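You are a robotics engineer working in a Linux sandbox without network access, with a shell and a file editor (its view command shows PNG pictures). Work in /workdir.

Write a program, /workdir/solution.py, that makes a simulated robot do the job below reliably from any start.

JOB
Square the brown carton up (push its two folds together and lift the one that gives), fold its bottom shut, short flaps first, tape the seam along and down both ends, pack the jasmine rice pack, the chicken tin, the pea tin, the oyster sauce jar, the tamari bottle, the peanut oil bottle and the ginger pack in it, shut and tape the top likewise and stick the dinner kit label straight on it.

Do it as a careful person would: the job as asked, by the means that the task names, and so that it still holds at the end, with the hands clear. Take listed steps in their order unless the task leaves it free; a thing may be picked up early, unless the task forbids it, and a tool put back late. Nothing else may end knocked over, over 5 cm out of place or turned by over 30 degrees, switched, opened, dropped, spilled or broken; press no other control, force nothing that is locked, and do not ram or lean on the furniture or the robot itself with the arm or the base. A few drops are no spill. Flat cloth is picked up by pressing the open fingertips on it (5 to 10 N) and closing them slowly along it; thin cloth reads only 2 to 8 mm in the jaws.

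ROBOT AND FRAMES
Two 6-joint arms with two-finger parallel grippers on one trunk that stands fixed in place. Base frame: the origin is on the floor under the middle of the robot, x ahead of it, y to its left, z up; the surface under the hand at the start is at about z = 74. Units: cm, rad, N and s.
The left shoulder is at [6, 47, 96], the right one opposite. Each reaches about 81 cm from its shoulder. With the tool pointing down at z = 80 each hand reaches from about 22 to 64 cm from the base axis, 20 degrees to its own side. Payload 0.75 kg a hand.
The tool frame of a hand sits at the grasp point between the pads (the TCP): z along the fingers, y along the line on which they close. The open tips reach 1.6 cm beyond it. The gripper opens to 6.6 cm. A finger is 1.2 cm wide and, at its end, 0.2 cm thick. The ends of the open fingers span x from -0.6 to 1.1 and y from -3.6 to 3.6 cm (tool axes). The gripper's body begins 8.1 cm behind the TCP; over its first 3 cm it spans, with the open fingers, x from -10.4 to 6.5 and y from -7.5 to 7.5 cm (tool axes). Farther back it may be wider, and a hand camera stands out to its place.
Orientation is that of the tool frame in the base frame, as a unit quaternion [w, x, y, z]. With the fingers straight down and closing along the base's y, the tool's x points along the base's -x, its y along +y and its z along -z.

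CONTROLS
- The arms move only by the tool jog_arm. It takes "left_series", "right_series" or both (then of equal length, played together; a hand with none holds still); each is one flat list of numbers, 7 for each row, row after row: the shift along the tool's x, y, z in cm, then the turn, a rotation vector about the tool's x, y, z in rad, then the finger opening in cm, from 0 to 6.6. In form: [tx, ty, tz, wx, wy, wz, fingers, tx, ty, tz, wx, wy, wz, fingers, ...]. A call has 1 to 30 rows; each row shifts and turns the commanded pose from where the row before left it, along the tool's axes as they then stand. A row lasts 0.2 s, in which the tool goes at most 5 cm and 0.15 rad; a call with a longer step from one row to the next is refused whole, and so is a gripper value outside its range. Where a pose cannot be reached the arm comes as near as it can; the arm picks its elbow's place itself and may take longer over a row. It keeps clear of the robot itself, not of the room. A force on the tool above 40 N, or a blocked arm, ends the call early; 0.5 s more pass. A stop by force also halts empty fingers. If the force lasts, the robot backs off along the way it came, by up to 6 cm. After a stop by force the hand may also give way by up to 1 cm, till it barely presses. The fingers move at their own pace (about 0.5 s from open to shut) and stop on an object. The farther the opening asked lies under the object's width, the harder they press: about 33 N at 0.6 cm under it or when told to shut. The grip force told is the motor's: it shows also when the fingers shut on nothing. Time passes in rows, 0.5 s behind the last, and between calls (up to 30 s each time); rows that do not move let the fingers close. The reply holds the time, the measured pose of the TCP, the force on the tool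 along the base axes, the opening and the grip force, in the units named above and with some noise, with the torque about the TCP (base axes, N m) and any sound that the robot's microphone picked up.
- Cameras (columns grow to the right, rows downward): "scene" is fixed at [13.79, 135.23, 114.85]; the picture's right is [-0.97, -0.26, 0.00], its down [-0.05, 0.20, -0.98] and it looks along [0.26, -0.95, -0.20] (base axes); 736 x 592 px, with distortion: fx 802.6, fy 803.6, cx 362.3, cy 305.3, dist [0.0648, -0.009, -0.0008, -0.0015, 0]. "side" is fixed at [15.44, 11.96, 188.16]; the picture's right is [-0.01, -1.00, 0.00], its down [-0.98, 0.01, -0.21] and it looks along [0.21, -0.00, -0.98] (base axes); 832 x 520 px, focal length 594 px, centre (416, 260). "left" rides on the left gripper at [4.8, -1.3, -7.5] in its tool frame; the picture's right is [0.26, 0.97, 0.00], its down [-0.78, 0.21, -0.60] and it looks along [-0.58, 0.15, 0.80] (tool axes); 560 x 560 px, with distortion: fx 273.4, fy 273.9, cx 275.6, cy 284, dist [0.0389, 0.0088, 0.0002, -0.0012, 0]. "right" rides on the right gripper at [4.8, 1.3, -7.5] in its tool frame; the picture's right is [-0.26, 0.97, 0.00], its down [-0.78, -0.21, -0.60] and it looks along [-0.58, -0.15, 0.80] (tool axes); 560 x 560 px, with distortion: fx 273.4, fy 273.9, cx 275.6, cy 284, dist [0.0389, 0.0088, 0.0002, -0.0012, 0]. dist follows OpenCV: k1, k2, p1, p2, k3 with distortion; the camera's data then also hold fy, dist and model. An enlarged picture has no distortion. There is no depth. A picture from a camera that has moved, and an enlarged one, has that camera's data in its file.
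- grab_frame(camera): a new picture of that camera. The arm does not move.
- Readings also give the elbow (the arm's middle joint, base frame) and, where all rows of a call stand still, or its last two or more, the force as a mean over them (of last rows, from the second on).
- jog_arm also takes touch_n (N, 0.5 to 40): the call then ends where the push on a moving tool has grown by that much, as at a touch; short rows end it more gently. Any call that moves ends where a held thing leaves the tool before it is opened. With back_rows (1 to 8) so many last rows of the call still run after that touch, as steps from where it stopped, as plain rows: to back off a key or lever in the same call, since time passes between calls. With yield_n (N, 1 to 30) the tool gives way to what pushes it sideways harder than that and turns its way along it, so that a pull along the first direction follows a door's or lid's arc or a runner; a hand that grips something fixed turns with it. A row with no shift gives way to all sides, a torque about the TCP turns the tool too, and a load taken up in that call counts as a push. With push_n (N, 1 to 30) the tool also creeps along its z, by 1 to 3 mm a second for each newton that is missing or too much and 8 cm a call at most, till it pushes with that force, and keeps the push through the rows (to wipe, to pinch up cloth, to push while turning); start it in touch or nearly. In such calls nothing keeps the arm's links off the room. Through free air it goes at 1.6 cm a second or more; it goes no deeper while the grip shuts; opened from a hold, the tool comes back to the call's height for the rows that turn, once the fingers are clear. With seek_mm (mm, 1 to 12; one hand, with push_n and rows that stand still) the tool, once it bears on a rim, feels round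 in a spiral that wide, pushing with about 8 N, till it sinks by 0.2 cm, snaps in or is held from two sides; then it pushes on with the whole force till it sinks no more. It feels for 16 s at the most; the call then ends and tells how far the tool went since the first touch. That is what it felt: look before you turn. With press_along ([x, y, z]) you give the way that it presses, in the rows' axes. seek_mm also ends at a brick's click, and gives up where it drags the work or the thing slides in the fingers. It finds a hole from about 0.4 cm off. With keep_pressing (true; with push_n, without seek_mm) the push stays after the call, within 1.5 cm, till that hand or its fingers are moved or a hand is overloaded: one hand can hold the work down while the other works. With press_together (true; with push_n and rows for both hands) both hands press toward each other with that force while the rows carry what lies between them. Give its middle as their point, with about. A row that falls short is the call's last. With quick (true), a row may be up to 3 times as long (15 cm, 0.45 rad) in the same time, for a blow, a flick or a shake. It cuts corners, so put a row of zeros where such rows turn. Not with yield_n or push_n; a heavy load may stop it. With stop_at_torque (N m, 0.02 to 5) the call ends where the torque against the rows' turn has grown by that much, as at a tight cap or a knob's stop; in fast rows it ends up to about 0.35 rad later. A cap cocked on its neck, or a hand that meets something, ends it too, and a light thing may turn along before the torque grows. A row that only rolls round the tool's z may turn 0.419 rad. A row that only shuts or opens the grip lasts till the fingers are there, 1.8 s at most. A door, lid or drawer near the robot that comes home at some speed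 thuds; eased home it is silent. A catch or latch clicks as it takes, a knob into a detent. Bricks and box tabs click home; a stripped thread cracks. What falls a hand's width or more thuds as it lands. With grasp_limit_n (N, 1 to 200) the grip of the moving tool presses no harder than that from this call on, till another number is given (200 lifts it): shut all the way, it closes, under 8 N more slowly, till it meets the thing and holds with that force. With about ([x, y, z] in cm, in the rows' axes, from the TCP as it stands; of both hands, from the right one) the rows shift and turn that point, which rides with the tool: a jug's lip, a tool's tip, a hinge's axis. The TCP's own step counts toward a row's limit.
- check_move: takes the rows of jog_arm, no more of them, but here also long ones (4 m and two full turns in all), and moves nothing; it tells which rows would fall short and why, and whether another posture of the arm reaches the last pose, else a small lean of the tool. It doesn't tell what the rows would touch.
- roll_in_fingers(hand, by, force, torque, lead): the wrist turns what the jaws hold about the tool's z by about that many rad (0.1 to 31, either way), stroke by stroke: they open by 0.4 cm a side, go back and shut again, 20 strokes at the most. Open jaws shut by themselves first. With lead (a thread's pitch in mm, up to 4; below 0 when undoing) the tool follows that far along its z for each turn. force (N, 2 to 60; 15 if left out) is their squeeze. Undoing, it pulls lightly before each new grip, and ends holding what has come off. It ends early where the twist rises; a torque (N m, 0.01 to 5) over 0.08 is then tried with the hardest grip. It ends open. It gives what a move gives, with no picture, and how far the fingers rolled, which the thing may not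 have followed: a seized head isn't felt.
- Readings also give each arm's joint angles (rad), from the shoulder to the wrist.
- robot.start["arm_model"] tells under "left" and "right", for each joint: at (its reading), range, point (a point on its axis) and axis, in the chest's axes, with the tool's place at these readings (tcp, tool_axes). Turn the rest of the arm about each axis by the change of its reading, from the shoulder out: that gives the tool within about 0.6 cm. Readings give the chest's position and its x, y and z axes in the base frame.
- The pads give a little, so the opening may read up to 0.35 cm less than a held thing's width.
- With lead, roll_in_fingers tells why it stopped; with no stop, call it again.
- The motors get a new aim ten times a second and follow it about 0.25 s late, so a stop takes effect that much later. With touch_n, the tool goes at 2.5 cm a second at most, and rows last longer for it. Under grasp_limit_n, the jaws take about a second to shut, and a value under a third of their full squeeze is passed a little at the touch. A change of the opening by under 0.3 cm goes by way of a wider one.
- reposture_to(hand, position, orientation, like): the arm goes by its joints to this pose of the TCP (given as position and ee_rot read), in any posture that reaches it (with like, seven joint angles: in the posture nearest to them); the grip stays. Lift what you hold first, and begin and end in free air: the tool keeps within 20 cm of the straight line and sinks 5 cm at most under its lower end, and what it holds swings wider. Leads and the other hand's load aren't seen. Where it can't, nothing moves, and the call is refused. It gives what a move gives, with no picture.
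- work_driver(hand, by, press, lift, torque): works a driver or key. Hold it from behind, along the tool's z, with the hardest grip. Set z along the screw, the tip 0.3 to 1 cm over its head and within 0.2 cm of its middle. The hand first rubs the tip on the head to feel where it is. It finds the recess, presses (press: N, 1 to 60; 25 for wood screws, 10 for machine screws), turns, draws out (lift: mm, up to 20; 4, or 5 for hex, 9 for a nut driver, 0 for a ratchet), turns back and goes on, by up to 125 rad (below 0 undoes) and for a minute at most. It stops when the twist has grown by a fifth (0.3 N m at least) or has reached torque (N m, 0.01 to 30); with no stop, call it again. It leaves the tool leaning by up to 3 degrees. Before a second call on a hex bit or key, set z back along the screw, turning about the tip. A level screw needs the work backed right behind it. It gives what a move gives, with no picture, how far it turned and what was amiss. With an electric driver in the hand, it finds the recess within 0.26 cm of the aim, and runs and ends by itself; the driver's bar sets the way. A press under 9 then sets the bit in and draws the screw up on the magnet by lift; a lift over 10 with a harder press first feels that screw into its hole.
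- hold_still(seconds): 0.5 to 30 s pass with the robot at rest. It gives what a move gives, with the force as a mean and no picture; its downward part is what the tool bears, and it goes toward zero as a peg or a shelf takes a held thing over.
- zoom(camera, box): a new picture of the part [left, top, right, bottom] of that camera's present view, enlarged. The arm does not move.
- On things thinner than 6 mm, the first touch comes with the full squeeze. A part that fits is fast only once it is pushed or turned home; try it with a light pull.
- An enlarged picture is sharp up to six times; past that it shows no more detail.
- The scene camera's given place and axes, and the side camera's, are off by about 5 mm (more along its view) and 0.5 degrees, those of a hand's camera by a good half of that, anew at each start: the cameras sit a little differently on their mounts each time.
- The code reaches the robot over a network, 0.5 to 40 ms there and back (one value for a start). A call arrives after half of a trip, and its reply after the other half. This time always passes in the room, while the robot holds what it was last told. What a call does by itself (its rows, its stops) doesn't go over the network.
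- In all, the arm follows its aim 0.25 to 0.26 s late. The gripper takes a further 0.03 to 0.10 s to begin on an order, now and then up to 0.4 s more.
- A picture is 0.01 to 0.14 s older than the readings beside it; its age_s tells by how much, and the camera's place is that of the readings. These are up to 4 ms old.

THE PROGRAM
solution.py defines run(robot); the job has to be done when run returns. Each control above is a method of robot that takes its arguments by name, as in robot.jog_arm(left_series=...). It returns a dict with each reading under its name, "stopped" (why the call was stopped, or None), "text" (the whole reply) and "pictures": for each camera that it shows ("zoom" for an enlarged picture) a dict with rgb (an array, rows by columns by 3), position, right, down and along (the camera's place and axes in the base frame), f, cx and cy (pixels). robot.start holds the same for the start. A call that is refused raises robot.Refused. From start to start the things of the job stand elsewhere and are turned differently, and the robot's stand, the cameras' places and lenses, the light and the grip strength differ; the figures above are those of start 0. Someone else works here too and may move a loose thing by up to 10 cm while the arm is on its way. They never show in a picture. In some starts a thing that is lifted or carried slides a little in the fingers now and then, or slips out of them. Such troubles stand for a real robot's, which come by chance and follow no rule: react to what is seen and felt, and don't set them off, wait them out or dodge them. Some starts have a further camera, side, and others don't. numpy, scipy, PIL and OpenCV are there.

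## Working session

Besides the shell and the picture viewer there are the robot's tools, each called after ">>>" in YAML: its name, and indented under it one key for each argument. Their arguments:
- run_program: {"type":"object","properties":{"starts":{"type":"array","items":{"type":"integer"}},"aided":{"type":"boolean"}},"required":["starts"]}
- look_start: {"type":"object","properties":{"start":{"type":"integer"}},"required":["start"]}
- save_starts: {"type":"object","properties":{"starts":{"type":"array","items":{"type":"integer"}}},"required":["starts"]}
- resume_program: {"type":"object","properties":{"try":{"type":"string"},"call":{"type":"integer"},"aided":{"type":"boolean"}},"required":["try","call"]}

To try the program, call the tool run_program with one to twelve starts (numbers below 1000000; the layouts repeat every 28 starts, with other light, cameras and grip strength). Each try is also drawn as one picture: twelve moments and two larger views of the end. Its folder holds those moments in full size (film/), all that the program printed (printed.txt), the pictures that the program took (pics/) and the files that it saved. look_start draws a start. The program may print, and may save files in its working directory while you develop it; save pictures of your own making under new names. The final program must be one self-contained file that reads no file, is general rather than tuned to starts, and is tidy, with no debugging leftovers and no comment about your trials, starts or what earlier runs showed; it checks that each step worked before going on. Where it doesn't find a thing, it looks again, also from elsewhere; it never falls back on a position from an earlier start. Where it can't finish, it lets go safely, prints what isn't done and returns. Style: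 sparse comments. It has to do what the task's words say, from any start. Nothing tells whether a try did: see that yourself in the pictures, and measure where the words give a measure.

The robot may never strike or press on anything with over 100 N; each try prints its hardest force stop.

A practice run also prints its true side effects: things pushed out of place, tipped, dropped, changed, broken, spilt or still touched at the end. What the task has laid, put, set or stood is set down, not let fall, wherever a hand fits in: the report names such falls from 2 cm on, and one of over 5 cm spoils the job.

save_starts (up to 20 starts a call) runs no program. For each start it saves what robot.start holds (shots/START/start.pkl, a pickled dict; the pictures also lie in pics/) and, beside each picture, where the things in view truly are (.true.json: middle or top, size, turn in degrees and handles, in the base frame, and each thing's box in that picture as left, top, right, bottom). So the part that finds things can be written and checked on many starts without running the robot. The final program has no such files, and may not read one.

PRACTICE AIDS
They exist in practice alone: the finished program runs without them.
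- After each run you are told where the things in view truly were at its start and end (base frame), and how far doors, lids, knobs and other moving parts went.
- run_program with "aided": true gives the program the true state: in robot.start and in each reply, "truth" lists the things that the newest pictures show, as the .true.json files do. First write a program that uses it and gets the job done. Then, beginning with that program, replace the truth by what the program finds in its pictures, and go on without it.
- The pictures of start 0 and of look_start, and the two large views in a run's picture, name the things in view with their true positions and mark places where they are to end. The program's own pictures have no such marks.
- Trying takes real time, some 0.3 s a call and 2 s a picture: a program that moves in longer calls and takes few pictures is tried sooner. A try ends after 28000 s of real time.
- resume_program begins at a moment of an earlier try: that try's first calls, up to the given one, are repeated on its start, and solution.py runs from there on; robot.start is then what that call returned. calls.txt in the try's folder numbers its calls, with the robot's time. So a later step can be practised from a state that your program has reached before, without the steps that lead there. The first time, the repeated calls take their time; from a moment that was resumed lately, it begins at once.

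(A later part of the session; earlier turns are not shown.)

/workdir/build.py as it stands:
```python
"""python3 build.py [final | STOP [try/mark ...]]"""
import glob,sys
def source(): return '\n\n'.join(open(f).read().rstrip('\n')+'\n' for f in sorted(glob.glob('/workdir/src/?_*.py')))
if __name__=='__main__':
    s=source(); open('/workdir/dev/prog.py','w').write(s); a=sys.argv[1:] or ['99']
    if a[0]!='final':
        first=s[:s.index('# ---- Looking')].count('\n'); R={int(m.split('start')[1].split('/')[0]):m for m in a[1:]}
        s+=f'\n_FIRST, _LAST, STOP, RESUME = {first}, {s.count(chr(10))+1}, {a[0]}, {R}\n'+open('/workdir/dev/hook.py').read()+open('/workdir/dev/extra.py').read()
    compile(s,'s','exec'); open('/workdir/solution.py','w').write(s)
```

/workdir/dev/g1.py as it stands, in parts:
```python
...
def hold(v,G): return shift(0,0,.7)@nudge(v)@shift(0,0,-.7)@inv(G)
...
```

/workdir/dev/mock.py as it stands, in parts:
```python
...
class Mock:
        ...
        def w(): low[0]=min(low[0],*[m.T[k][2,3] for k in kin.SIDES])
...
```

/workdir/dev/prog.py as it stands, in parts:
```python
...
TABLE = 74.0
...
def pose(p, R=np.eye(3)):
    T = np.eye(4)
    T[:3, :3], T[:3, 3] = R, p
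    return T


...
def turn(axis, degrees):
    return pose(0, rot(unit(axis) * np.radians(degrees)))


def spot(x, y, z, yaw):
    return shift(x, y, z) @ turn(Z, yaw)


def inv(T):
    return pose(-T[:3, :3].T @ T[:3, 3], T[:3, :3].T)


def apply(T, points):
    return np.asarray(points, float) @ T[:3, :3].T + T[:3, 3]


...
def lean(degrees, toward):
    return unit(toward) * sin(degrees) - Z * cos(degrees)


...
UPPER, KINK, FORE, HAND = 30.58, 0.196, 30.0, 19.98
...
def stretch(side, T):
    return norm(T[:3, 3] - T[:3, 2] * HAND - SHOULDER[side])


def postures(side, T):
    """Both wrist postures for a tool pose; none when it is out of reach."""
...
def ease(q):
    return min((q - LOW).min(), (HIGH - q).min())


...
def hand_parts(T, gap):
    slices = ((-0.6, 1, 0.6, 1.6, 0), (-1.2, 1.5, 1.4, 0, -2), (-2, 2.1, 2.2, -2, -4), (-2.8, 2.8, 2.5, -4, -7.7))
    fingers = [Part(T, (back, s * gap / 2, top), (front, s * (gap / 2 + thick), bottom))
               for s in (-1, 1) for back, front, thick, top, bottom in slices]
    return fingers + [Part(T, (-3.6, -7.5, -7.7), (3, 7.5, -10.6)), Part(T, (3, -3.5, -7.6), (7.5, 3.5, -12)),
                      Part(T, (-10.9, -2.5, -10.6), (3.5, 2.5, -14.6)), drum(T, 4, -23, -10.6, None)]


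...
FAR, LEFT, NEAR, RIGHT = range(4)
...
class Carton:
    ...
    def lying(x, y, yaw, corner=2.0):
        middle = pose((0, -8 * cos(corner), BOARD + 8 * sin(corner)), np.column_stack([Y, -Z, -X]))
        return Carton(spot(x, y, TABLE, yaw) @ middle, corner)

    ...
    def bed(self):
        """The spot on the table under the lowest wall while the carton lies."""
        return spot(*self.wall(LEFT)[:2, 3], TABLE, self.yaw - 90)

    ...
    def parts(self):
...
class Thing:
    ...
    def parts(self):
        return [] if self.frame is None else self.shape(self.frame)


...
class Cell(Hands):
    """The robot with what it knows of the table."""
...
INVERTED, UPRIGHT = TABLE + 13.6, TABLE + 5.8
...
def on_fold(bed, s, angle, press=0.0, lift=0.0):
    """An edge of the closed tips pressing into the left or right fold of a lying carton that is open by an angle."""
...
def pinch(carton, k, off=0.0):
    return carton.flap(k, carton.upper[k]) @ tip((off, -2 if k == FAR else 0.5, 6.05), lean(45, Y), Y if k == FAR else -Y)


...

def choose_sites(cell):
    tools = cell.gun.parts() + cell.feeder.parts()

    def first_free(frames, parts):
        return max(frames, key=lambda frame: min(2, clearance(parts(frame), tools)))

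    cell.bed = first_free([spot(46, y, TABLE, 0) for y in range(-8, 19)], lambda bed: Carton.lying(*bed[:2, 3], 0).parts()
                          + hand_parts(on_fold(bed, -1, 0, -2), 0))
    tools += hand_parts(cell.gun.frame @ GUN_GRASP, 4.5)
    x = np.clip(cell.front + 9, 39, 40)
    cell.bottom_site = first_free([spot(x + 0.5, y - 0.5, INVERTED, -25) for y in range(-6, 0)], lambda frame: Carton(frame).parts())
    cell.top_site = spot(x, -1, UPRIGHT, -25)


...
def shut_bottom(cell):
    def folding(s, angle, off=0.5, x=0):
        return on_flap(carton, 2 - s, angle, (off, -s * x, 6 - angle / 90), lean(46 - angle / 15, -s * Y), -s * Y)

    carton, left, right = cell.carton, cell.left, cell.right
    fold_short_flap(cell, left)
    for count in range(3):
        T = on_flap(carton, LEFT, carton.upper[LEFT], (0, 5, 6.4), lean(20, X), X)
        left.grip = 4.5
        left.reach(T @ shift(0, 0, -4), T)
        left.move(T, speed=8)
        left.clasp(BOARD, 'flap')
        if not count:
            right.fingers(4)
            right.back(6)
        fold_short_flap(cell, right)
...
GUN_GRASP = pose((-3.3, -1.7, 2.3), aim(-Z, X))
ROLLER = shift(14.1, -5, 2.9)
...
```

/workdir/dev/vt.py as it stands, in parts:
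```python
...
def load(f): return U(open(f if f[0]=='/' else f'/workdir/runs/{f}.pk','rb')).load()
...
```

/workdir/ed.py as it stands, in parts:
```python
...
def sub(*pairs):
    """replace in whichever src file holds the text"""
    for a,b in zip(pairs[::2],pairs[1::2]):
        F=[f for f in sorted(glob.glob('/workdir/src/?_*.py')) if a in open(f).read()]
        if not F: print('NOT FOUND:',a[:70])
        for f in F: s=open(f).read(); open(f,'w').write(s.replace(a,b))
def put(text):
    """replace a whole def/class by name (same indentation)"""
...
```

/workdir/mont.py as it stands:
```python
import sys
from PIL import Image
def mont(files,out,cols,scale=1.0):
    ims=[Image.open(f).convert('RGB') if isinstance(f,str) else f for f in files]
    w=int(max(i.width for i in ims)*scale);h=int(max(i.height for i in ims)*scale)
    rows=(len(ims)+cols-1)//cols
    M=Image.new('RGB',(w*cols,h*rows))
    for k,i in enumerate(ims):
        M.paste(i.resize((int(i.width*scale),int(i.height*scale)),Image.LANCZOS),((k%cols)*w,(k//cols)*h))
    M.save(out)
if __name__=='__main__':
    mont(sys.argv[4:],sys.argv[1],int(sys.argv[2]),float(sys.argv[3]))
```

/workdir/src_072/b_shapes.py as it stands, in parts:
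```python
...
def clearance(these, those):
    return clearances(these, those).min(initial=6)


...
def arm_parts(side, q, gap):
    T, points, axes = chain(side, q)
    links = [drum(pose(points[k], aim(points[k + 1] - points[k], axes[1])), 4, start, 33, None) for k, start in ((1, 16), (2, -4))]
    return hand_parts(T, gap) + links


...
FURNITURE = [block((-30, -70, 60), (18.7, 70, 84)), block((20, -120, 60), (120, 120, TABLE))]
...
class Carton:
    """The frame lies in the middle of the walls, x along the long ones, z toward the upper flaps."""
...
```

```bash
cd /workdir; cat dev/stubs.py; cat dev/mock.py; sed -n 75,100p src/b_shapes.py; sed -n 160,170p src/b_shapes.py; cat > dev/t12.py <<'E'
from vt import *
from mock import Mock
c=Cell(Mock(0)); a=c.right; hold=inv(GUN_GRASP)
for name,x,y,z in(('bottom',40,-5,INVERTED),('bottom',40,-2,INVERTED),('top',39.5,-1,UPRIGHT),('top',39.5,-4,UPRIGHT)):
  for yaw in(-20,-25,-30,-35,-40,-45,-50):
    top=Carton(spot(x,y,z,yaw)).top
    R=lambda x,z,an: top@pose((x,0,z),np.column_stack([-Z,X,-Y]))@turn(Z,an)@inv(hold@ROLLER)
    near=lambda x,z:(x,z,next((a for a in np.arange(78,54,-2) if R(x,z,a)[2,3]>93.2),54))
    o=f'{name} {y} {yaw}: far '+' '.join('%.0f'%stretch('right',R(12.5,-1,l)) for l in(-35,-46,-55,-65,-79))
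    for T in(R(*near(-12.3,-4.8)),R(*near(-14.2,-1))):
        q=postures('right',T)[0]; w=apply(T,-HAND*Z); o+=f' | near st{stretch("right",T):.0f} w{w.round()} q4 {q[4]:.2f} ease {max(ease(p) for p in postures("right",T)):.2f} plat {clearance(arm_parts("right",q,2.2),FURNITURE[:1]):.1f}'
    print(o)
E
cd dev; python3 t12.py; python3 - <<'E'
import pickle,numpy as np
for k in range(28):
    d=pickle.load(open(f'/workdir/data/lay{k}.pkl','rb')); f=d['label feeder']; g=d['tape gun']; print(k,d['front'],f[:2,3].round(),round(np.degrees(np.arctan2(f[1,0],f[0,0]))),g[:2,3].round(),round(np.degrees(np.arctan2(g[1,0],g[0,0]))),end=' ; ')
E
```

```text
_t=Arm.travel
def _tr(a,end):
    try: _t(a,end)
    except Trouble:
        O=a.hands.obstacles(a); print('travel',a.q,end,len(O))
        for q in a.track([a.q,end])[::3]+[end]: c=clearances(a.parts(q),O); print('  ',chain(a.side,q)[0][:3,3],{int(j):round(float(c[j]),1) for j in np.flatnonzero(c<2)})
        raise
Arm.travel=_tr
_n=Hands.note
def _note(c,r): c.heard+='rip rip'; return _n(c,r)
Hands.note=_note
if '-r' in sys.argv:
    _p=prog.place
    def _pl(a,T,r): t=a.held; _p(a,T,r); print('placed',a.side,t.name,t.frame[:2,3])
    prog.place=_pl
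    _f=prog.free_spots
    def _fs(c,t,a):
        r=_f(c,t,a); h=holds(c.left,t,t.frame,c.loose(t)); print('  spots',t.name,len(r),'here %.1f'%common(h,h)[0],[f[:2,3].tolist() for f in r[:5]]); return r
    prog.free_spots=_fs
_k=[0]
def _ts(c): _k[0]+=1; c.look(c.right,apply(c.carton.top,[(11,0,-2),(11,1,-2)])); c.look(c.left,apply(c.carton.top,[(-11,0,-2),(-11,1,-2)])); return [1,1,_k[0]%2==0]
prog.tape_shares=_ts
prog.refine=lambda p,s,f,*a:(f,1)
"""kinematic stand-in for the robot"""
import sys,pickle,copy; sys.path.insert(0,'/workdir/dev')
import kin,numpy as np
from scipy.spatial.transform import Rotation
class Mock:
    class Refused(Exception): pass
    def __init__(s,start):
        s.start=pickle.load(open(f'/workdir/shots/{start%28}/start.pkl','rb')); import layouts; s.start['truth']=list(layouts.load(start%28).values())
        s.q={k:kin.joints(s.start,k) for k in kin.SIDES}; s.T={k:kin.chain(k,s.q[k])[0] for k in kin.SIDES}; s.g={k:6.6 for k in kin.SIDES}; s.t=0; s.n=0; s.pics=0; s.watch=None
    def reply(s):
        s.n+=1; r={'stopped':None,'time':s.t,'truth':s.start['truth'],'text':''}
        for k in kin.SIDES:
            g=-1 if k=='left' else 1
            r.update({k+'_joint angles':np.insert(s.q[k]*[g,1,1,g,1,g],2,0),k+'_finger_gap':s.g[k],k+'_contact_force':[0,0,0],k+'_wrist_torque':[0,0,0],k+'_grip_force':21})
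        return r
    def jog_arm(s,left_series=None,right_series=None,**o):
        S={k:np.reshape(v,(-1,7)) for k,v in(('left',left_series),('right',right_series)) if v is not None}
        for i in range(len(next(iter(S.values())))):
            for k,rows in S.items():
                r=rows[i]; assert np.linalg.norm(r[:3])<=5 and np.linalg.norm(r[3:6])<=.15 and 0<=r[6]<=6.6 and len(rows)<=30
                s.T[k]=s.T[k]@kin.pose(r[:3],kin.rot(r[3:6])); s.g[k]=r[6]
                q=min(kin.postures(k,s.T[k]),key=lambda p:np.abs(p-s.q[k]).sum(),default=None)
                if q is None: print('MOCK: out of reach',k,s.T[k][:3,3].round(1)); continue
                if kin.ease(q)<0 or np.abs(q-s.q[k]).max()>.7 and abs(q[4])>.15: print('MOCK: limit/jump',[(x.name,x.lineno) for x in __import__('traceback').extract_stack()[1:4]],k,s.q[k].round(2).tolist(),q.round(2).tolist())
                s.q[k]=q
            s.t+=.2
            if s.watch: s.watch()
        s.t+=.5; return s.reply()
    def hold_still(s,seconds): assert .5<=seconds<=30; s.t+=seconds; return s.reply()
    def grab_frame(s,camera): s.pics+=1; s.n+=1; return {'stopped':None,'pictures':{camera:s.start['pictures'][camera]},'truth':s.start['truth']}
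if __name__=='__main__':
    import runpy,os; os.makedirs('/tmp/dry',exist_ok=True); os.chdir('/tmp/dry')
    for n in map(int,sys.argv[1:]):
        m=Mock(n); low=[200]
        def w(): low[0]=min(low[0],*[m.T[k][2,3] for k in kin.SIDES])
        m.watch=w; runpy.run_path('/workdir/solution.py')['run'](m); print(n,'ok',round(m.t),m.n,'lowest',round(low[0]))
def clearance(these, those):
    return clearances(these, those).min(initial=6)


def hand_parts(T, gap):
    slices = ((-0.6, 1, 0.6, 1.6, 0), (-1.2, 1.5, 1.4, 0, -2), (-2, 2.1, 2.2, -2, -4), (-2.8, 2.8, 2.5, -4, -7.7))
    fingers = [Part(T, (back, s * gap / 2, top), (front, s * (gap / 2 + thick), bottom))
               for s in (-1, 1) for back, front, thick, top, bottom in slices]
    return fingers + [Part(T, (-3.6, -7.5, -7.7), (3, 7.5, -10.6)), Part(T, (3, -3.5, -7.6), (7.5, 3.5, -12)),
                      Part(T, (-10.9, -2.5, -10.6), (3.5, 2.5, -14.6)), drum(T, 4, -23, -10.6, None)]


def arm_parts(side, q, gap):
    T, points, axes = chain(side, q)
    links = [drum(pose(points[k], aim(points[k + 1] - points[k], axes[1])), 4, start, 33, None) for k, start in ((1, 16), (2, -4))]
    return hand_parts(T, gap) + links


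def block(low, high):
    return Part(np.eye(4), low, high)


FURNITURE = [block((-30, -70, 60), (18.7, 70, 84)), block((20, -120, 60), (120, 120, TABLE))]
FURNITURE += [drum(pose(SHOULDER[side]), 8, -14, 4, None) for side in SIDES]
OUTSKIRTS = [block((65, -120, TABLE), (120, 120, 110))] + [block((15, 58 * s, TABLE), (65, 120 * s, 88)) for s in (-1, 1)]
UNSEEN = block((20, -70, TABLE), (90, 70, 86))
    return lambda T: [drum(T, radius, bottom, top, colour) for bottom, (radius, top, colour) in zip(bottoms, bands)]


def gun_shape(T):
    roll = T @ shift(4.15, 1.1, 0)
    return [drum(roll, 5.25, 0.5, 5.2, 'amber'), drum(roll, 3.6, 5.2, 5.3, 'red'),
            Part(T, (-15.35, -2.7, 1.6), (-2, -0.7, 4.2), 'red'), drum(T @ shift(14.1, -5, 0), 1.25, 0.3, 5.5, 'black')]


def tape_shape(T):
    """The tape on the gun, from the roll to the roller."""
bottom -5 -20: far 54 55 56 57 57 | near st34 w[  6. -13.  95.] q4 1.05 ease 0.64 plat 3.3 | near st34 w[  5. -13.  99.] q4 0.95 ease 0.67 plat 6.0
bottom -5 -25: far 51 53 53 54 55 | near st37 w[  6. -10.  95.] q4 1.02 ease 0.74 plat 3.3 | near st38 w[  4. -10.  99.] q4 0.93 ease 0.80 plat 6.0
bottom -5 -30: far 49 50 50 51 52 | near st40 w[ 6. -7. 95.] q4 1.00 ease 0.67 plat 3.3 | near st41 w[ 4. -7. 99.] q4 0.93 ease 0.74 plat 6.0
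bottom -5 -35: far 46 47 47 48 49 | near st43 w[ 5. -4. 95.] q4 0.98 ease 0.61 plat 3.3 | near st44 w[ 4. -3. 99.] q4 0.92 ease 0.67 plat 6.0
bottom -5 -40: far 43 44 44 45 46 | near st46 w[ 6. -1. 95.] q4 0.98 ease 0.54 plat 3.3 | near st47 w[ 4. -0. 99.] q4 0.93 ease 0.59 plat 6.0
bottom -5 -45: far 40 41 41 42 42 | near st49 w[ 6.  2. 95.] q4 0.98 ease 0.46 plat 3.3 | near st50 w[ 5.  3. 99.] q4 0.94 ease 0.50 plat 6.0
bottom -5 -50: far 38 38 38 39 39 | near st51 w[ 7.  4. 95.] q4 0.99 ease 0.38 plat 3.3 | near st53 w[ 6.  6. 99.] q4 0.96 ease 0.40 plat 6.0
bottom -2 -20: far 55 56 57 58 58 | near st37 w[  6. -10.  95.] q4 0.99 ease 0.73 plat 3.3 | near st37 w[  5. -10.  99.] q4 0.90 ease 0.79 plat 6.0
bottom -2 -25: far 52 53 54 55 55 | near st40 w[ 6. -7. 95.] q4 0.96 ease 0.67 plat 3.3 | near st40 w[ 4. -7. 99.] q4 0.88 ease 0.75 plat 6.0
bottom -2 -30: far 49 50 51 52 52 | near st43 w[ 6. -4. 95.] q4 0.94 ease 0.61 plat 3.3 | near st44 w[ 4. -4. 99.] q4 0.88 ease 0.67 plat 6.0
bottom -2 -35: far 47 48 48 49 49 | near st46 w[ 5. -1. 95.] q4 0.93 ease 0.54 plat 3.3 | near st47 w[ 4. -0. 99.] q4 0.88 ease 0.59 plat 6.0
bottom -2 -40: far 44 45 45 46 46 | near st49 w[ 6.  2. 95.] q4 0.93 ease 0.46 plat 3.3 | near st50 w[ 4.  3. 99.] q4 0.89 ease 0.50 plat 6.0
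bottom -2 -45: far 41 42 42 43 43 | near st52 w[ 6.  5. 95.] q4 0.93 ease 0.38 plat 3.3 | near st53 w[ 5.  6. 99.] q4 0.90 ease 0.40 plat 6.0
bottom -2 -50: far 39 39 39 39 40 | near st54 w[ 7.  7. 95.] q4 0.95 ease 0.28 plat 3.3 | near st56 w[ 6.  9. 99.] q4 0.93 ease 0.29 plat 6.0
top -1 -20: far 54 56 57 58 59 | near st36 w[ 10. -11.  93.] q4 1.03 ease 0.69 plat 1.7 | near st38 w[ 5. -9. 93.] q4 1.02 ease 0.66 plat 1.4
top -1 -25: far 51 53 54 55 56 | near st39 w[ 9. -8. 93.] q4 0.99 ease 0.64 plat 1.7 | near st41 w[ 5. -6. 93.] q4 0.98 ease 0.60 plat 1.4
top -1 -30: far 49 50 51 52 53 | near st42 w[ 9. -6. 93.] q4 0.97 ease 0.59 plat 1.7 | near st44 w[ 4. -3. 93.] q4 0.96 ease 0.54 plat 1.4
top -1 -35: far 46 47 48 49 50 | near st44 w[ 8. -3. 93.] q4 0.95 ease 0.53 plat 1.7 | near st47 w[ 4.  0. 93.] q4 0.94 ease 0.46 plat 1.4
top -1 -40: far 43 44 45 46 47 | near st47 w[ 8. -0. 93.] q4 0.94 ease 0.47 plat 1.7 | near st50 w[ 5.  3. 93.] q4 0.94 ease 0.38 plat 1.4
top -1 -45: far 40 41 42 43 44 | near st50 w[ 9.  3. 93.] q4 0.95 ease 0.40 plat 1.7 | near st53 w[ 5.  6. 93.] q4 0.94 ease 0.29 plat 1.4
top -1 -50: far 38 38 39 40 41 | near st52 w[ 9.  5. 93.] q4 0.96 ease 0.32 plat 1.7 | near st56 w[ 6.  9. 93.] q4 0.95 ease 0.18 plat 1.4
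top -4 -20: far 53 55 56 57 58 | near st33 w[ 10. -14.  93.] q4 1.09 ease 0.63 plat 1.7 | near st35 w[  5. -12.  93.] q4 1.08 ease 0.69 plat 1.4
top -4 -25: far 50 52 53 54 55 | near st36 w[  9. -11.  93.] q4 1.05 ease 0.70 plat 1.7 | near st38 w[ 5. -9. 93.] q4 1.05 ease 0.66 plat 1.4
top -4 -30: far 48 49 50 51 52 | near st39 w[ 9. -9. 93.] q4 1.03 ease 0.65 plat 1.7 | near st41 w[ 4. -6. 93.] q4 1.02 ease 0.60 plat 1.4
top -4 -35: far 45 46 47 48 49 | near st41 w[ 8. -6. 93.] q4 1.01 ease 0.60 plat 1.7 | near st44 w[ 4. -3. 93.] q4 1.00 ease 0.53 plat 1.4
top -4 -40: far 42 43 44 45 46 | near st44 w[ 8. -3. 93.] q4 1.00 ease 0.54 plat 1.7 | near st47 w[ 5.  0. 93.] q4 0.99 ease 0.46 plat 1.4
top -4 -45: far 39 40 41 42 43 | near st47 w[ 9. -0. 93.] q4 1.00 ease 0.47 plat 1.7 | near st50 w[ 5.  3. 93.] q4 0.99 ease 0.38 plat 1.4
top -4 -50: far 37 38 38 39 40 | near st49 w[ 9.  2. 93.] q4 1.00 ease 0.40 plat 1.7 | near st53 w[ 6.  6. 93.] q4 1.00 ease 0.29 plat 1.4
0 26.0 [ 69. -31.] -20 [ 44. -34.] 16 ; 1 26.0 [ 75. -43.] -24 [ 47. -46.] 2 ; 2 30.5 [ 71. -45.] 0 [ 51. -48.] 10 ; 3 26.0 [ 71. -29.] -22 [ 47. -38.] 26 ; 4 25.5 [ 66. -25.] 1 [ 46. -28.] 11 ; 5 26.0 [ 76. -35.] -18 [ 47. -36.] 6 ; 6 26.0 [ 73. -29.] 29 [ 45. -40.] 11 ; 7 20.5 [ 68. -42.] -23 [ 44. -51.] -10 ; 8 25.5 [ 74. -33.] -26 [ 46. -40.] -5 ; 9 26.0 [ 71. -41.] -34 [ 48. -49.] -1 ; 10 26.5 [ 67. -36.] 1 [ 46. -38.] 10 ; 11 26.0 [ 67. -35.] 1 [ 46. -38.] 11 ; 12 30.5 [ 74. -34.] -11 [ 51. -45.] 3 ; 13 21.0 [ 67. -30.] 7 [ 41. -37.] 28 ; 14 31.5 [ 75. -28.] 31 [ 51. -23.] -2 ; 15 26.0 [ 68. -21.] 2 [ 46. -34.] 8 ; 16 20.5 [ 71. -47.] 2 [ 40. -52.] 15 ; 17 26.0 [ 69. -39.] 3 [ 45. -35.] 7 ; 18 21.0 [ 67. -43.] 4 [ 42. -47.] 5 ; 19 26.5 [ 74. -36.] 33 [ 47. -31.] 16 ; 20 20.5 [ 61. -31.] 0 [ 40. -34.] 9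 ; 21 21.0 [ 72. -31.] 40 [ 43. -38.] -14 ; 22 20.5 [ 64. -37.] -8 [ 43. -47.] 4 ; 23 22.0 [ 75. -43.] -17 [ 45. -52.] 10 ; 24 26.0 [ 66. -36.] 0 [ 45. -39.] 9 ; 25 25.5 [ 67. -46.] 0 [ 46. -49.] 10 ; 26 26.0 [ 67. -30.] 1 [ 46. -33.] 10 ; 27 21.0 [ 69. -31.] -15 [ 42. -38.] 11 ; 
```

```bash
cd /workdir; cat dev/layouts.py; cat dev/vt.py; python3 - <<'E'
import sys; sys.path.insert(0,'dev')
import layouts
print(list(layouts.load(0)))
E
ls shots/0 shots/0/pics; python3 mont.py v/a.jpg 3 0.6 $(for k in 20 22 4 15 14 13 26 27 7 16 18 23; do ls shots/$k/pics/*side*.png 2>/dev/null; done | head -6)
```

```text
from kin import *
import json,glob,cv2,pickle
def load(s):
    T={}
    for f in sorted(glob.glob(f'/workdir/shots/{s}/**/*.true.json',recursive=True)):
        j=json.load(open(f)); j=j if isinstance(j,list) else j.get('things',j)
        for t in j: T[t['name']]=t
    return T
ITEMS=['jasmine rice pack','chicken tin','pea tin','oyster sauce jar','tamari bottle','peanut oil bottle','ginger pack']
if __name__=='__main__':
    tiles=[]
    for s in range(28):
        T=load(s); k=2.4; im=np.full((170,290,3),255,np.uint8); px=lambda p:np.int32(np.stack([145-k*np.array(p)[...,1],170-k*(np.array(p)[...,0]-14)],-1))
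        for x in range(20,90,10): cv2.line(im,px([x,60]),px([x,-60]),(225,225,225))
        for y in range(-50,60,10): cv2.line(im,px([14,y]),px([90,y]),(225,225,225) if y else (150,150,150))
        def rect(t,x0,x1,y0,y1,c,dy=0): cv2.polylines(im,[px(apply(pose(t['centre'],turn(Z,t['yaw']+dy)),[[x0,y0,0],[x1,y0,0],[x1,y1,0],[x0,y1,0]]))],True,c)
        rect(T['brown carton'],-13.5,13.5,-27,11,(0,90,160),90)
        if 'red tape gun' in T:
            g=T['red tape gun']; rect(g,-15.3,-2,-2.7,-.7,(0,0,255)); rect(g,-1,9.4,-4,6.3,(0,120,255)); rect(g,12.8,15.3,-6.2,-3.7,(0,0,0))
        rect(T['dinner kit label'],-3.8,3.8,-5.7,5.7,(200,0,200))
        for n in ITEMS:
            if n in T: cv2.circle(im,px(T[n]['centre']),int(k*T[n]['size'][0]/2),(0,140,0))
        st=pickle.load(open(f'/workdir/shots/{s}/start.pkl','rb'))
        cv2.putText(im,str(s)+(' S' if 'side' in st['pictures'] else ''),(3,14),0,.5,(0,0,0)); im[:,-1]=0; im[-1]=0; tiles.append(im)
    cv2.imwrite('../v/a.png',np.vstack([np.hstack(tiles[i:i+7]) for i in range(0,28,7)]))
"""offline vision test helpers"""
import sys,pickle,time,os; sys.path[:0]=['/workdir','/workdir/dev']
import build; open('/workdir/dev/prog.py','w').write(build.source())
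from prog import *
np.set_printoptions(precision=2,suppress=True,linewidth=200)
class A:
    gap=6.6
    def __init__(s,side): s.side=side; s.errors=np.zeros(18)
    def offset(s,q,e): return np.radians(e[:6]+e[6:12]*weight_torques(s.side,q))
def survey(s,errors=None):
    D,T=pickle.load(open(f'/workdir/data/survey{s}.pkl','rb')); arms={k:A(k) for k in SIDES}; P=[]
    if errors is not None: arms['left'].errors,arms['right'].errors=errors[:18],errors[18:36]
    for k,d,q in D:
        arms[k].reading=q[k]; o=SIDES[k=='left']; P.append(Picture(d,arms[k],arm_parts(o,q[o],6.6)))
    return P,T
def draw(p,parts,im=None,col=(0,255,0)):
    im=p.rgb.copy() if im is None else im
    for u in Outline(p,parts,2).pixels: im[tuple(np.clip(np.rint(u[::-1]).astype(int),0,559))]=col
    return im
def crop(p,im,at,size,out=240):
    u=p.project(np.array(at)); r=max(10,p.focal[0]*size/norm(at-p.place[:3,3])); M=np.array([[out/2/r,0,out/2-u[0]*out/2/r],[0,out/2/r,out/2-u[1]*out/2/r]])
    return cv2.warpAffine(im,M,(out,out),flags=cv2.INTER_LINEAR)
def sheet(ims,cols,f='/workdir/v/a.jpg'):
    ims=ims+[ims[0]*0]*(-len(ims)%cols); cv2.imwrite(f,np.vstack([np.hstack(ims[i:i+cols]) for i in range(0,len(ims),cols)])[...,::-1],[1,92])
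STARTS=(1,9,14,15,16,20,21,25)
def tpose(T,n): t=T[n]; return spot(*t['centre'][:2],74,t['yaw']+90*('label' in n))
import prog,glob
class U(pickle.Unpickler):
    def persistent_load(s,n): return getattr(prog,n,None)
def _pset(p,d): vars(p).update(d,rgb=np.ascontiguousarray(cv2.imdecode(d['rgb'],1)[...,::-1]),clear=cv2.imdecode(d['clear'],0))
Picture.__setstate__=_pset
def load(f): return U(open(f if f[0]=='/' else f'/workdir/runs/{f}.pk','rb')).load()
def pics(run,word=''): return [p for p in map(load,sorted(glob.glob(f'/workdir/runs/{run}/p[0-9]*.pk'))) if word in p.where]
def small(im,n=330): return cv2.resize(im,(n,n),interpolation=cv2.INTER_AREA)
['brown carton', 'jasmine rice pack', 'brown carton inside', 'chicken tin', 'pea tin', 'oyster sauce jar', 'tamari bottle', 'peanut oil bottle', 'ginger pack', 'dinner kit label', 'brown carton back bottom flap', 'brown carton right bottom flap', 'brown carton back wall', 'brown carton front bottom flap', 'brown carton left bottom flap', 'brown carton back top flap']
shots/0:
pics
start.pkl

shots/0/pics:
000_left.json
000_left.png
000_left.true.json
000_right.json
000_right.png
000_right.true.json
000_scene.json
000_scene.png
000_scene.true.json
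000_side.json
000_side.png
000_side.true.json
```

View /workdir/v/a.jpg

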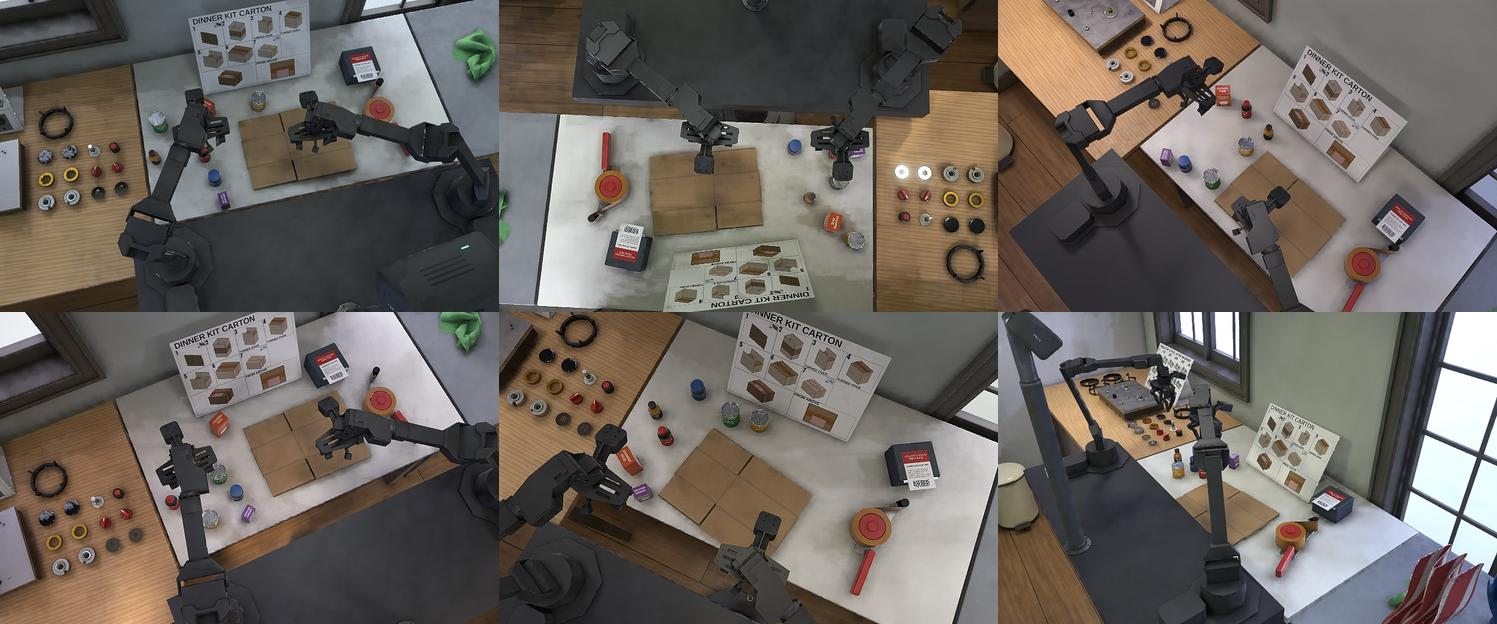

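```bash
cd /workdir; cat ed.py; cp -r src src_073; grep -h '^  gun' runs/073_*/log.txt | awk 'NR%2==0' | cut -c1-110; python3 - <<'E'
from ed import *
sub("-2 if k == FAR else 0.5, 6.05","-2 if k == FAR else -2.8, 6.05")
sub("INVERTED, -25)","INVERTED, -36)","UPRIGHT, -25)","UPRIGHT, -34)")
E
cd dev; python3 dry2.py -v 12 26 & python3 dry2.py -v 20 15; wait
```

```text
import glob
def sub(*pairs):
    """replace in whichever src file holds the text"""
    for a,b in zip(pairs[::2],pairs[1::2]):
        F=[f for f in sorted(glob.glob('/workdir/src/?_*.py')) if a in open(f).read()]
        if not F: print('NOT FOUND:',a[:70])
        for f in F: s=open(f).read(); open(f,'w').write(s.replace(a,b))
def put(text):
    """replace a whole def/class by name (same indentation)"""
    import re
    text=text.strip('\n')+'\n'; head=re.match(r'( *)(def|class) \w+[(:]',text); ind=head.group(1)
    for f in sorted(glob.glob('/workdir/src/?_*.py')):
        s=open(f).read(); m=re.search('^'+re.escape(head.group(0)),s,re.M)
        if m:
            e=re.compile(r'\n+(?= {0,%d}\S)|\n*\Z'%len(ind)).search(s,m.end())
            open(f,'w').write(s[:m.start()]+text.rstrip('\n')+s[e.start():]); return
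    print('NOT FOUND:',head.group(0))
  gun 264 (1.3,-0.1,-0.5) (-1.5,0.4,-1.1) sup 0.77  R(9.3,0.1,4.2)T(9.0,0.8,4.1)t92
  gun 241 (1.3,0.3,-0.5) (-1.7,-0.2,-3.0) sup 0.68  R(9.6,-0.1,4.2)T(8.9,0.7,4.2)t91
  gun 255 (1.2,0.3,-0.6) (-1.5,-0.3,-3.2) sup 0.76  R(9.0,-0.2,4.5)T(8.4,0.6,4.5)t91
  gun 554 (1.4,0.5,-0.1) (-2.4,0.8,-2.2) sup 0.75  R(8.7,0.4,4.3)T(8.7,0.8,4.2)t92
  gun 267 (0.7,0.7,-0.4) (0.8,-4.7,-3.5) sup 0.75  R(9.0,-0.1,4.6)T(9.0,0.0,4.4)t91
  gun 503 (-2.3,0.4,-0.4) (0.5,-4.6,-5.2) sup 0.75  R(10.1,0.6,6.5)T(9.1,0.6,4.2)t91
  gun 282 (0.2,0.5,-0.3) (1.3,-5.3,-2.5) sup 0.79  R(9.0,0.1,4.3)T(9.3,0.6,4.1)t91
  gun 347 (0.1,0.8,0.0) (1.0,-5.5,-3.4) sup 0.66  R(9.3,0.5,4.5)T(8.9,0.5,4.4)t91
  gun 584 (-0.0,0.5,-0.3) (-0.9,-7.0,-2.3) sup 0.83  R(9.1,0.3,3.9)
  gun 239 (0.3,0.5,0.0) (-0.1,-4.5,-0.2) sup 0.51  R(8.6,0.5,4.5)T(9.1,0.4,4.4)t91
room -1.00 (1472, 'shut_bottom') left
   61.7 []
   61.3 []
   60.5 []
20: 4 66 18 25 21[stand it up plat -2.2 [1368, 506]] 21 FAIL fold the bottom: the left hand cannot work at [42. -3. 95.] [('shut_bottom', 1472), ('reach', 46), ('reach', 582)] | 214s 119 calls 14 pics cpu 7
room -1.00 (1472, 'shut_bottom') left
   62.1 []
   61.7 []
   60.9 []
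12: 4 72 16 28 20[stand it up plat -2.1 [1368, 506]] 20 FAIL fold the bottom: the left hand cannot work at [43. -3. 95.] [('shut_bottom', 1472), ('reach', 46), ('reach', 582)] | 220s 130 calls 16 pics cpu 7
room -1.00 (1472, 'shut_bottom') left
   61.7 []
   61.3 []
   60.5 []
26: 4 64 19 25 21[stand it up plat -2.1 [1368, 506]] 21 FAIL fold the bottom: the left hand cannot work at [42. -3. 95.] [('shut_bottom', 1472), ('reach', 46), ('reach', 582)] | 213s 118 calls 14 pics cpu 8
room -1.00 (1472, 'shut_bottom') left
   61.7 []
   61.3 []
   60.5 []
15: 4 84 22 25 21[stand it up plat -2.2 [1368, 506]] 21 FAIL fold the bottom: the left hand cannot work at [42. -3. 95.] [('shut_bottom', 1472), ('reach', 46), ('reach', 582)] | 235s 142 calls 18 pics cpu 8
```

```bash
cd /workdir; python3 - <<'E'
from ed import *
sub("(0, 5, 6.4), lean(20, X), X)","(0, 5, 6.4), lean(38, X), X)")
E
cd dev; python3 dry2.py -v 12 26 & python3 dry2.py -v 20 15; wait
```

```text
room -1.00 (1472, 'shut_bottom') left
   62.1 []
   61.7 []
   60.9 []
12: 4 72 16 28 20[stand it up plat -2.1 [1368, 506]] 20 FAIL fold the bottom: the left hand cannot work at [43. -3. 95.] [('shut_bottom', 1472), ('reach', 46), ('reach', 582)] | 221s 130 calls 16 pics cpu 8
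room -1.00 (1472, 'shut_bottom') left
   61.7 []
   61.3 []
   60.5 []
20: 4 66 18 25 21[stand it up plat -2.2 [1368, 506]] 21 FAIL fold the bottom: the left hand cannot work at [42. -3. 95.] [('shut_bottom', 1472), ('reach', 46), ('reach', 582)] | 215s 119 calls 14 pics cpu 8
room -1.00 (1472, 'shut_bottom') left
   61.7 []
   61.3 []
   60.5 []
26: 4 64 19 25 21[stand it up plat -2.1 [1368, 506]] 21 FAIL fold the bottom: the left hand cannot work at [42. -3. 95.] [('shut_bottom', 1472), ('reach', 46), ('reach', 582)] | 213s 118 calls 14 pics cpu 8
room -1.00 (1472, 'shut_bottom') left
   61.7 []
   61.3 []
   60.5 []
15: 4 84 22 25 21[stand it up plat -2.2 [1368, 506]] 21 FAIL fold the bottom: the left hand cannot work at [42. -3. 95.] [('shut_bottom', 1472), ('reach', 46), ('reach', 582)] | 236s 142 calls 18 pics cpu 8
```

```bash
cd /workdir; sed -n 1472p dev/prog.py; sed -n 103,150p src/b_shapes.py
```

```text
        arm.reach(shift(0, 0, 1) @ folding(arm.sign, 0, 4), folding(arm.sign, 0), folding(arm.sign, 91))
BOARD = 0.32


class Carton:
    """The frame lies in the middle of the walls, x along the long ones, z toward the upper flaps."""

    def __init__(self, frame, corner=90.0, upper=(0, 0, 0, 0), lower=0.0):
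        self.frame, self.corner, self.upper, self.lower = frame, corner, vec(*upper), lower

    @staticmethod
    def lying(x, y, yaw, corner=2.0):
        middle = pose((0, -8 * cos(corner), BOARD + 8 * sin(corner)), np.column_stack([Y, -Z, -X]))
        return Carton(spot(x, y, TABLE, yaw) @ middle, corner)

    def become(self, other):
        vars(self).update(vars(other))

    @property
    def top(self):
        return self.frame @ shift(0, 0, 5.6)

    @property
    def yaw(self):
        return bearing(self.frame[:3, 0])

    @property
    def bed(self):
        """The spot on the table under the lowest wall while the carton lies."""
        return spot(*self.wall(LEFT)[:2, 3], TABLE, self.yaw - 90)

    def wall(self, k):
        """The middle of a wall, x pointing out."""
        short = spot(11, 0, 0, self.corner - 90)
        long = spot(8 * cos(self.corner), 8 * sin(self.corner), 0, 90)
        return self.frame @ turn(Z, 180 * (k // 2)) @ (long if k % 2 else short) @ shift(BOARD / 2, 0, 0)

    def flap(self, k, angle, end=1):
        """The middle of a flap's crease, z along the flap when it is folded in by the angle."""
        return self.wall(k) @ turn(X, 90 - 90 * end) @ shift(0, 0, 5.6 if k % 2 else 5.25) @ turn(Y, -angle)

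    def parts(self):
        parts, t = [], BOARD / 2
        for k in range(4):
            w, h = (11, 5.6) if k % 2 else (8, 5.25)
            parts.append(Part(self.wall(k), (-t, -w, -h), (t, w, h), 'brown'))
            for frame in (self.flap(k, self.upper[k]), self.flap(k, self.lower, -1)):
                parts.append(Part(frame, (-t, 0.3 - w, 0), (t, w - 0.3, 7.97), 'brown'))
        return parts
```

```bash
cd /workdir; python3 - <<'E'
from ed import *
sub("(0, 5, 6.4), lean(38, X), X)","(0, 5, 6.4), lean(20, X), X)")
put('''
def choose_sites(cell):
    def room(bed):
        return min(2, clearance(Carton.lying(*bed[:2, 3], 0).parts() + hand_parts(on_fold(bed, -1, 0, -2), 0), tools))

    tools = cell.gun.parts() + cell.feeder.parts()
    cell.bed = max((spot(46, y, TABLE, 0) for y in range(-8, 19)), key=room)
    x = np.clip(cell.front + 9, 39, 40)
    cell.bottom_site, cell.top_site = spot(x + 0.5, -1.5, INVERTED, -36), spot(x, -1, UPRIGHT, -34)
''')
E
cd dev; python3 dry2.py -v 12 26 & python3 dry2.py -v 20 15; wait
```

```text
room -0.07 (1468, 'shut_bottom') right
   34.4 [array([ 0.93, -0.16,  2.13,  0.02,  0.37,  3.11])]
   36.8 [array([ 0.93, -0.04,  2.03,  0.02,  0.35,  3.11])]
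   41.7 [array([0.93, 0.23, 1.82, 0.02, 0.39, 3.12])]
20: 4 66 18 25 21[stand it up plat -2.2 [1364, 506]] 21 FAIL fold the bottom: the right hand cannot work at [37. -5. 95.] [('shut_bottom', 1468), ('reach', 46), ('reach', 582)] | 218s 120 calls 14 pics cpu 7
room -0.05 (1468, 'shut_bottom') right
   34.6 [array([ 0.92, -0.15,  2.12,  0.05,  0.37,  3.07])]
   37.1 [array([ 0.92, -0.03,  2.02,  0.05,  0.35,  3.08])]
   42.0 [array([0.92, 0.24, 1.81, 0.03, 0.4 , 3.1 ])]
12: 4 72 16 28 20[stand it up plat -2.1 [1364, 506]] 20 FAIL fold the bottom: the right hand cannot work at [37. -5. 95.] [('shut_bottom', 1468), ('reach', 46), ('reach', 582)] | 223s 131 calls 16 pics cpu 8
room -0.07 (1468, 'shut_bottom') right
   34.4 [array([ 0.93, -0.16,  2.13,  0.02,  0.37,  3.11])]
   36.8 [array([ 0.93, -0.04,  2.03,  0.02,  0.35,  3.11])]
   41.7 [array([0.93, 0.23, 1.82, 0.02, 0.39, 3.12])]
26: 4 64 19 25 21[stand it up plat -2.1 [1364, 506]] 21 FAIL fold the bottom: the right hand cannot work at [37. -5. 95.] [('shut_bottom', 1468), ('reach', 46), ('reach', 582)] | 217s 119 calls 14 pics cpu 8
room -0.07 (1468, 'shut_bottom') right
   34.4 [array([ 0.93, -0.16,  2.13,  0.02,  0.37,  3.11])]
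   36.8 [array([ 0.93, -0.04,  2.03,  0.02,  0.35,  3.11])]
   41.7 [array([0.93, 0.23, 1.82, 0.02, 0.39, 3.12])]
15: 4 84 22 25 21[stand it up plat -2.2 [1364, 506]] 21 FAIL fold the bottom: the right hand cannot work at [37. -5. 95.] [('shut_bottom', 1468), ('reach', 46), ('reach', 582)] | 239s 143 calls 18 pics cpu 8
```

```bash
cd /workdir; python3 - <<'E'
from ed import *
sub("lean(46 - angle / 15, -s * Y), -s * Y)","lean(46 - angle / 15, -s * Y), -Y)")
E
cd dev; python3 dry2.py -v 12 26 & python3 dry2.py -v 20 15; wait
```

```text
room 0.03 (1492, 'turn_over') right
room -1.00 (1536, 'fold_long') right
   23.3 [array([ 0.74, -0.18,  2.55,  2.29,  0.26,  0.7 ])]
   21.6 [array([0.74, 0.05, 2.61, 2.73, 0.5 , 0.23])]
   23.9 [array([0.76, 0.13, 2.53, 2.77, 0.49, 0.21])]
   25.9 [array([0.78, 0.08, 2.45, 2.68, 0.38, 0.32])]
   30.3 [array([0.8 , 0.07, 2.29, 2.13, 0.16, 0.89])]
   34.8 [array([0.82, 0.12, 2.11, 0.72, 0.16, 2.32])]
   38.8 [array([0.84, 0.21, 1.95, 0.3 , 0.3 , 2.75])]
   40.5 [array([0.85, 0.3 , 1.87, 0.29, 0.29, 2.76])]
   40.9 [array([0.85, 0.37, 1.86, 0.36, 0.23, 2.7 ])]
   40.3 [array([0.85, 0.41, 1.88, 0.48, 0.18, 2.57])]
12: 4 72 16 28 20[stand it up plat -2.1 [1364, 506]] 20 79 216 0 34 32 23 29[pack the chicken tin thing -0.8 [1798, 1220]] 24[pack the pea tin thing -0.5 [1798, 1220]] 19 19 21[pack the peanut oil bottle thing -0.3 [1798, 1220]] 20 FAIL fold the top: the right hand cannot work at [40. -6. 86.] [('shut_top', 1554), ('fold_long', 1536), ('reach', 46), ('reach', 582)] | 703s 376 calls 51 pics cpu 20
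room 0.00 (1492, 'turn_over') right
MOCK: limit/jump [('turn_over', 1496), ('follow', 1486), ('move', 656)] right [0.93, 0.33, 2.22, -0.15, -0.23, -3.03] [0.93, 0.36, 2.23, -0.13, -0.26, -3.05]
MOCK: limit/jump [('turn_over', 1497), ('follow', 1486), ('move', 656)] right [0.93, 0.36, 2.23, -0.13, -0.26, -3.05] [0.93, 0.31, 2.27, -0.13, -0.28, -3.06]
MOCK: limit/jump [('turn_over', 1497), ('follow', 1486), ('move', 656)] right [0.93, 0.31, 2.27, -0.13, -0.28, -3.06] [0.92, 0.29, 2.3, -0.13, -0.29, -3.06]
MOCK: limit/jump [('turn_over', 1497), ('follow', 1486), ('move', 656)] right [0.92, 0.29, 2.3, -0.13, -0.29, -3.06] [0.92, 0.27, 2.34, -0.12, -0.31, -3.07]
room -1.00 (1536, 'fold_long') right
   22.9 [array([ 0.76, -0.19,  2.56,  2.33,  0.25,  0.67])]
   21.3 [array([0.76, 0.04, 2.62, 2.76, 0.5 , 0.21])]
   23.5 [array([0.78, 0.12, 2.54, 2.79, 0.5 , 0.19])]
   25.5 [array([0.79, 0.07, 2.47, 2.72, 0.38, 0.29])]
   30.0 [array([0.82, 0.06, 2.3 , 2.19, 0.15, 0.84])]
   34.5 [array([0.84, 0.11, 2.13, 0.7 , 0.16, 2.35])]
   38.5 [array([0.85, 0.2 , 1.96, 0.28, 0.29, 2.77])]
   40.2 [array([0.86, 0.29, 1.89, 0.28, 0.28, 2.78])]
   40.6 [array([0.86, 0.36, 1.87, 0.34, 0.23, 2.72])]
   40.0 [array([0.86, 0.4 , 1.9 , 0.47, 0.17, 2.59])]
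20: 4 66 18 25 21[stand it up plat -2.2 [1364, 506]] 21 79 203 0 35 32 25 25[pack the chicken tin thing -0.9 [1798, 1220]] 35[pack the pea tin thing -0.1 [1798, 1220]] 20 20 21[pack the peanut oil bottle thing -0.2 [1798, 1220]] 22 FAIL fold the top: the right hand cannot work at [39. -6. 86.] [('shut_top', 1554), ('fold_long', 1536), ('reach', 46), ('reach', 582)] | 698s 365 calls 49 pics cpu 22
room 0.00 (1492, 'turn_over') right
MOCK: limit/jump [('turn_over', 1497), ('follow', 1486), ('move', 656)] right [0.93, 0.36, 2.23, -0.14, -0.26, -3.05] [0.93, 0.31, 2.27, -0.13, -0.28, -3.05]
MOCK: limit/jump [('turn_over', 1497), ('follow', 1486), ('move', 656)] right [0.93, 0.31, 2.27, -0.13, -0.28, -3.05] [0.92, 0.29, 2.3, -0.13, -0.3, -3.06]
MOCK: limit/jump [('turn_over', 1497), ('follow', 1486), ('move', 656)] right [0.92, 0.29, 2.3, -0.13, -0.3, -3.06] [0.92, 0.27, 2.34, -0.12, -0.31, -3.06]
room -1.00 (1536, 'fold_long') right
   22.9 [array([ 0.76, -0.19,  2.56,  2.33,  0.25,  0.67])]
   21.3 [array([0.76, 0.04, 2.62, 2.76, 0.5 , 0.21])]
   23.5 [array([0.78, 0.12, 2.54, 2.79, 0.5 , 0.19])]
   25.5 [array([0.79, 0.07, 2.47, 2.72, 0.38, 0.29])]
   30.0 [array([0.82, 0.06, 2.3 , 2.19, 0.15, 0.84])]
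   34.5 [array([0.84, 0.11, 2.13, 0.7 , 0.16, 2.35])]
   38.5 [array([0.85, 0.2 , 1.96, 0.28, 0.29, 2.77])]
   40.2 [array([0.86, 0.29, 1.89, 0.28, 0.28, 2.78])]
   40.6 [array([0.86, 0.36, 1.87, 0.34, 0.23, 2.72])]
   40.0 [array([0.86, 0.4 , 1.9 , 0.47, 0.17, 2.59])]
26: 4 64 19 25 21[stand it up plat -2.1 [1364, 506]] 21 79 207 0 34 32 22 23[pack the chicken tin thing -1.0 [1798, 1220]] 24[pack the pea tin thing -0.1 [1798, 1220]] 20 21 22[pack the peanut oil bottle thing -0.2 [1798, 1220]] 22 FAIL fold the top: the right hand cannot work at [39. -6. 86.] [('shut_top', 1554), ('fold_long', 1536), ('reach', 46), ('reach', 582)] | 685s 361 calls 49 pics cpu 19
room 0.00 (1492, 'turn_over') right
MOCK: limit/jump [('turn_over', 1497), ('follow', 1486), ('move', 656)] right [0.93, 0.31, 2.27, -0.14, -0.28, -3.05] [0.93, 0.29, 2.3, -0.13, -0.29, -3.05]
MOCK: limit/jump [('turn_over', 1497), ('follow', 1486), ('move', 656)] right [0.93, 0.29, 2.3, -0.13, -0.29, -3.05] [0.92, 0.27, 2.34, -0.13, -0.31, -3.06]
room -1.00 (1536, 'fold_long') right
   22.9 [array([ 0.76, -0.19,  2.56,  2.33,  0.25,  0.67])]
   21.3 [array([0.76, 0.04, 2.62, 2.76, 0.5 , 0.21])]
   23.5 [array([0.78, 0.12, 2.54, 2.79, 0.5 , 0.19])]
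   25.5 [array([0.79, 0.07, 2.47, 2.72, 0.38, 0.29])]
   30.0 [array([0.82, 0.06, 2.3 , 2.19, 0.15, 0.84])]
   34.5 [array([0.84, 0.11, 2.13, 0.7 , 0.16, 2.35])]
   38.5 [array([0.85, 0.2 , 1.96, 0.28, 0.29, 2.77])]
   40.2 [array([0.86, 0.29, 1.89, 0.28, 0.28, 2.78])]
   40.6 [array([0.86, 0.36, 1.87, 0.34, 0.23, 2.72])]
   40.0 [array([0.86, 0.4 , 1.9 , 0.47, 0.17, 2.59])]
15: 4 84 22 25 21[stand it up plat -2.2 [1364, 506]] 21 79 207 0 34 32 28 30[pack the chicken tin thing -0.9 [1798, 1220]] 23 21 21 23[pack the peanut oil bottle thing -0.1 [1798, 1220]] 22 FAIL fold the top: the right hand cannot work at [39. -6. 86.] [('shut_top', 1554), ('fold_long', 1536), ('reach', 46), ('reach', 582)] | 722s 388 calls 53 pics cpu 22
```

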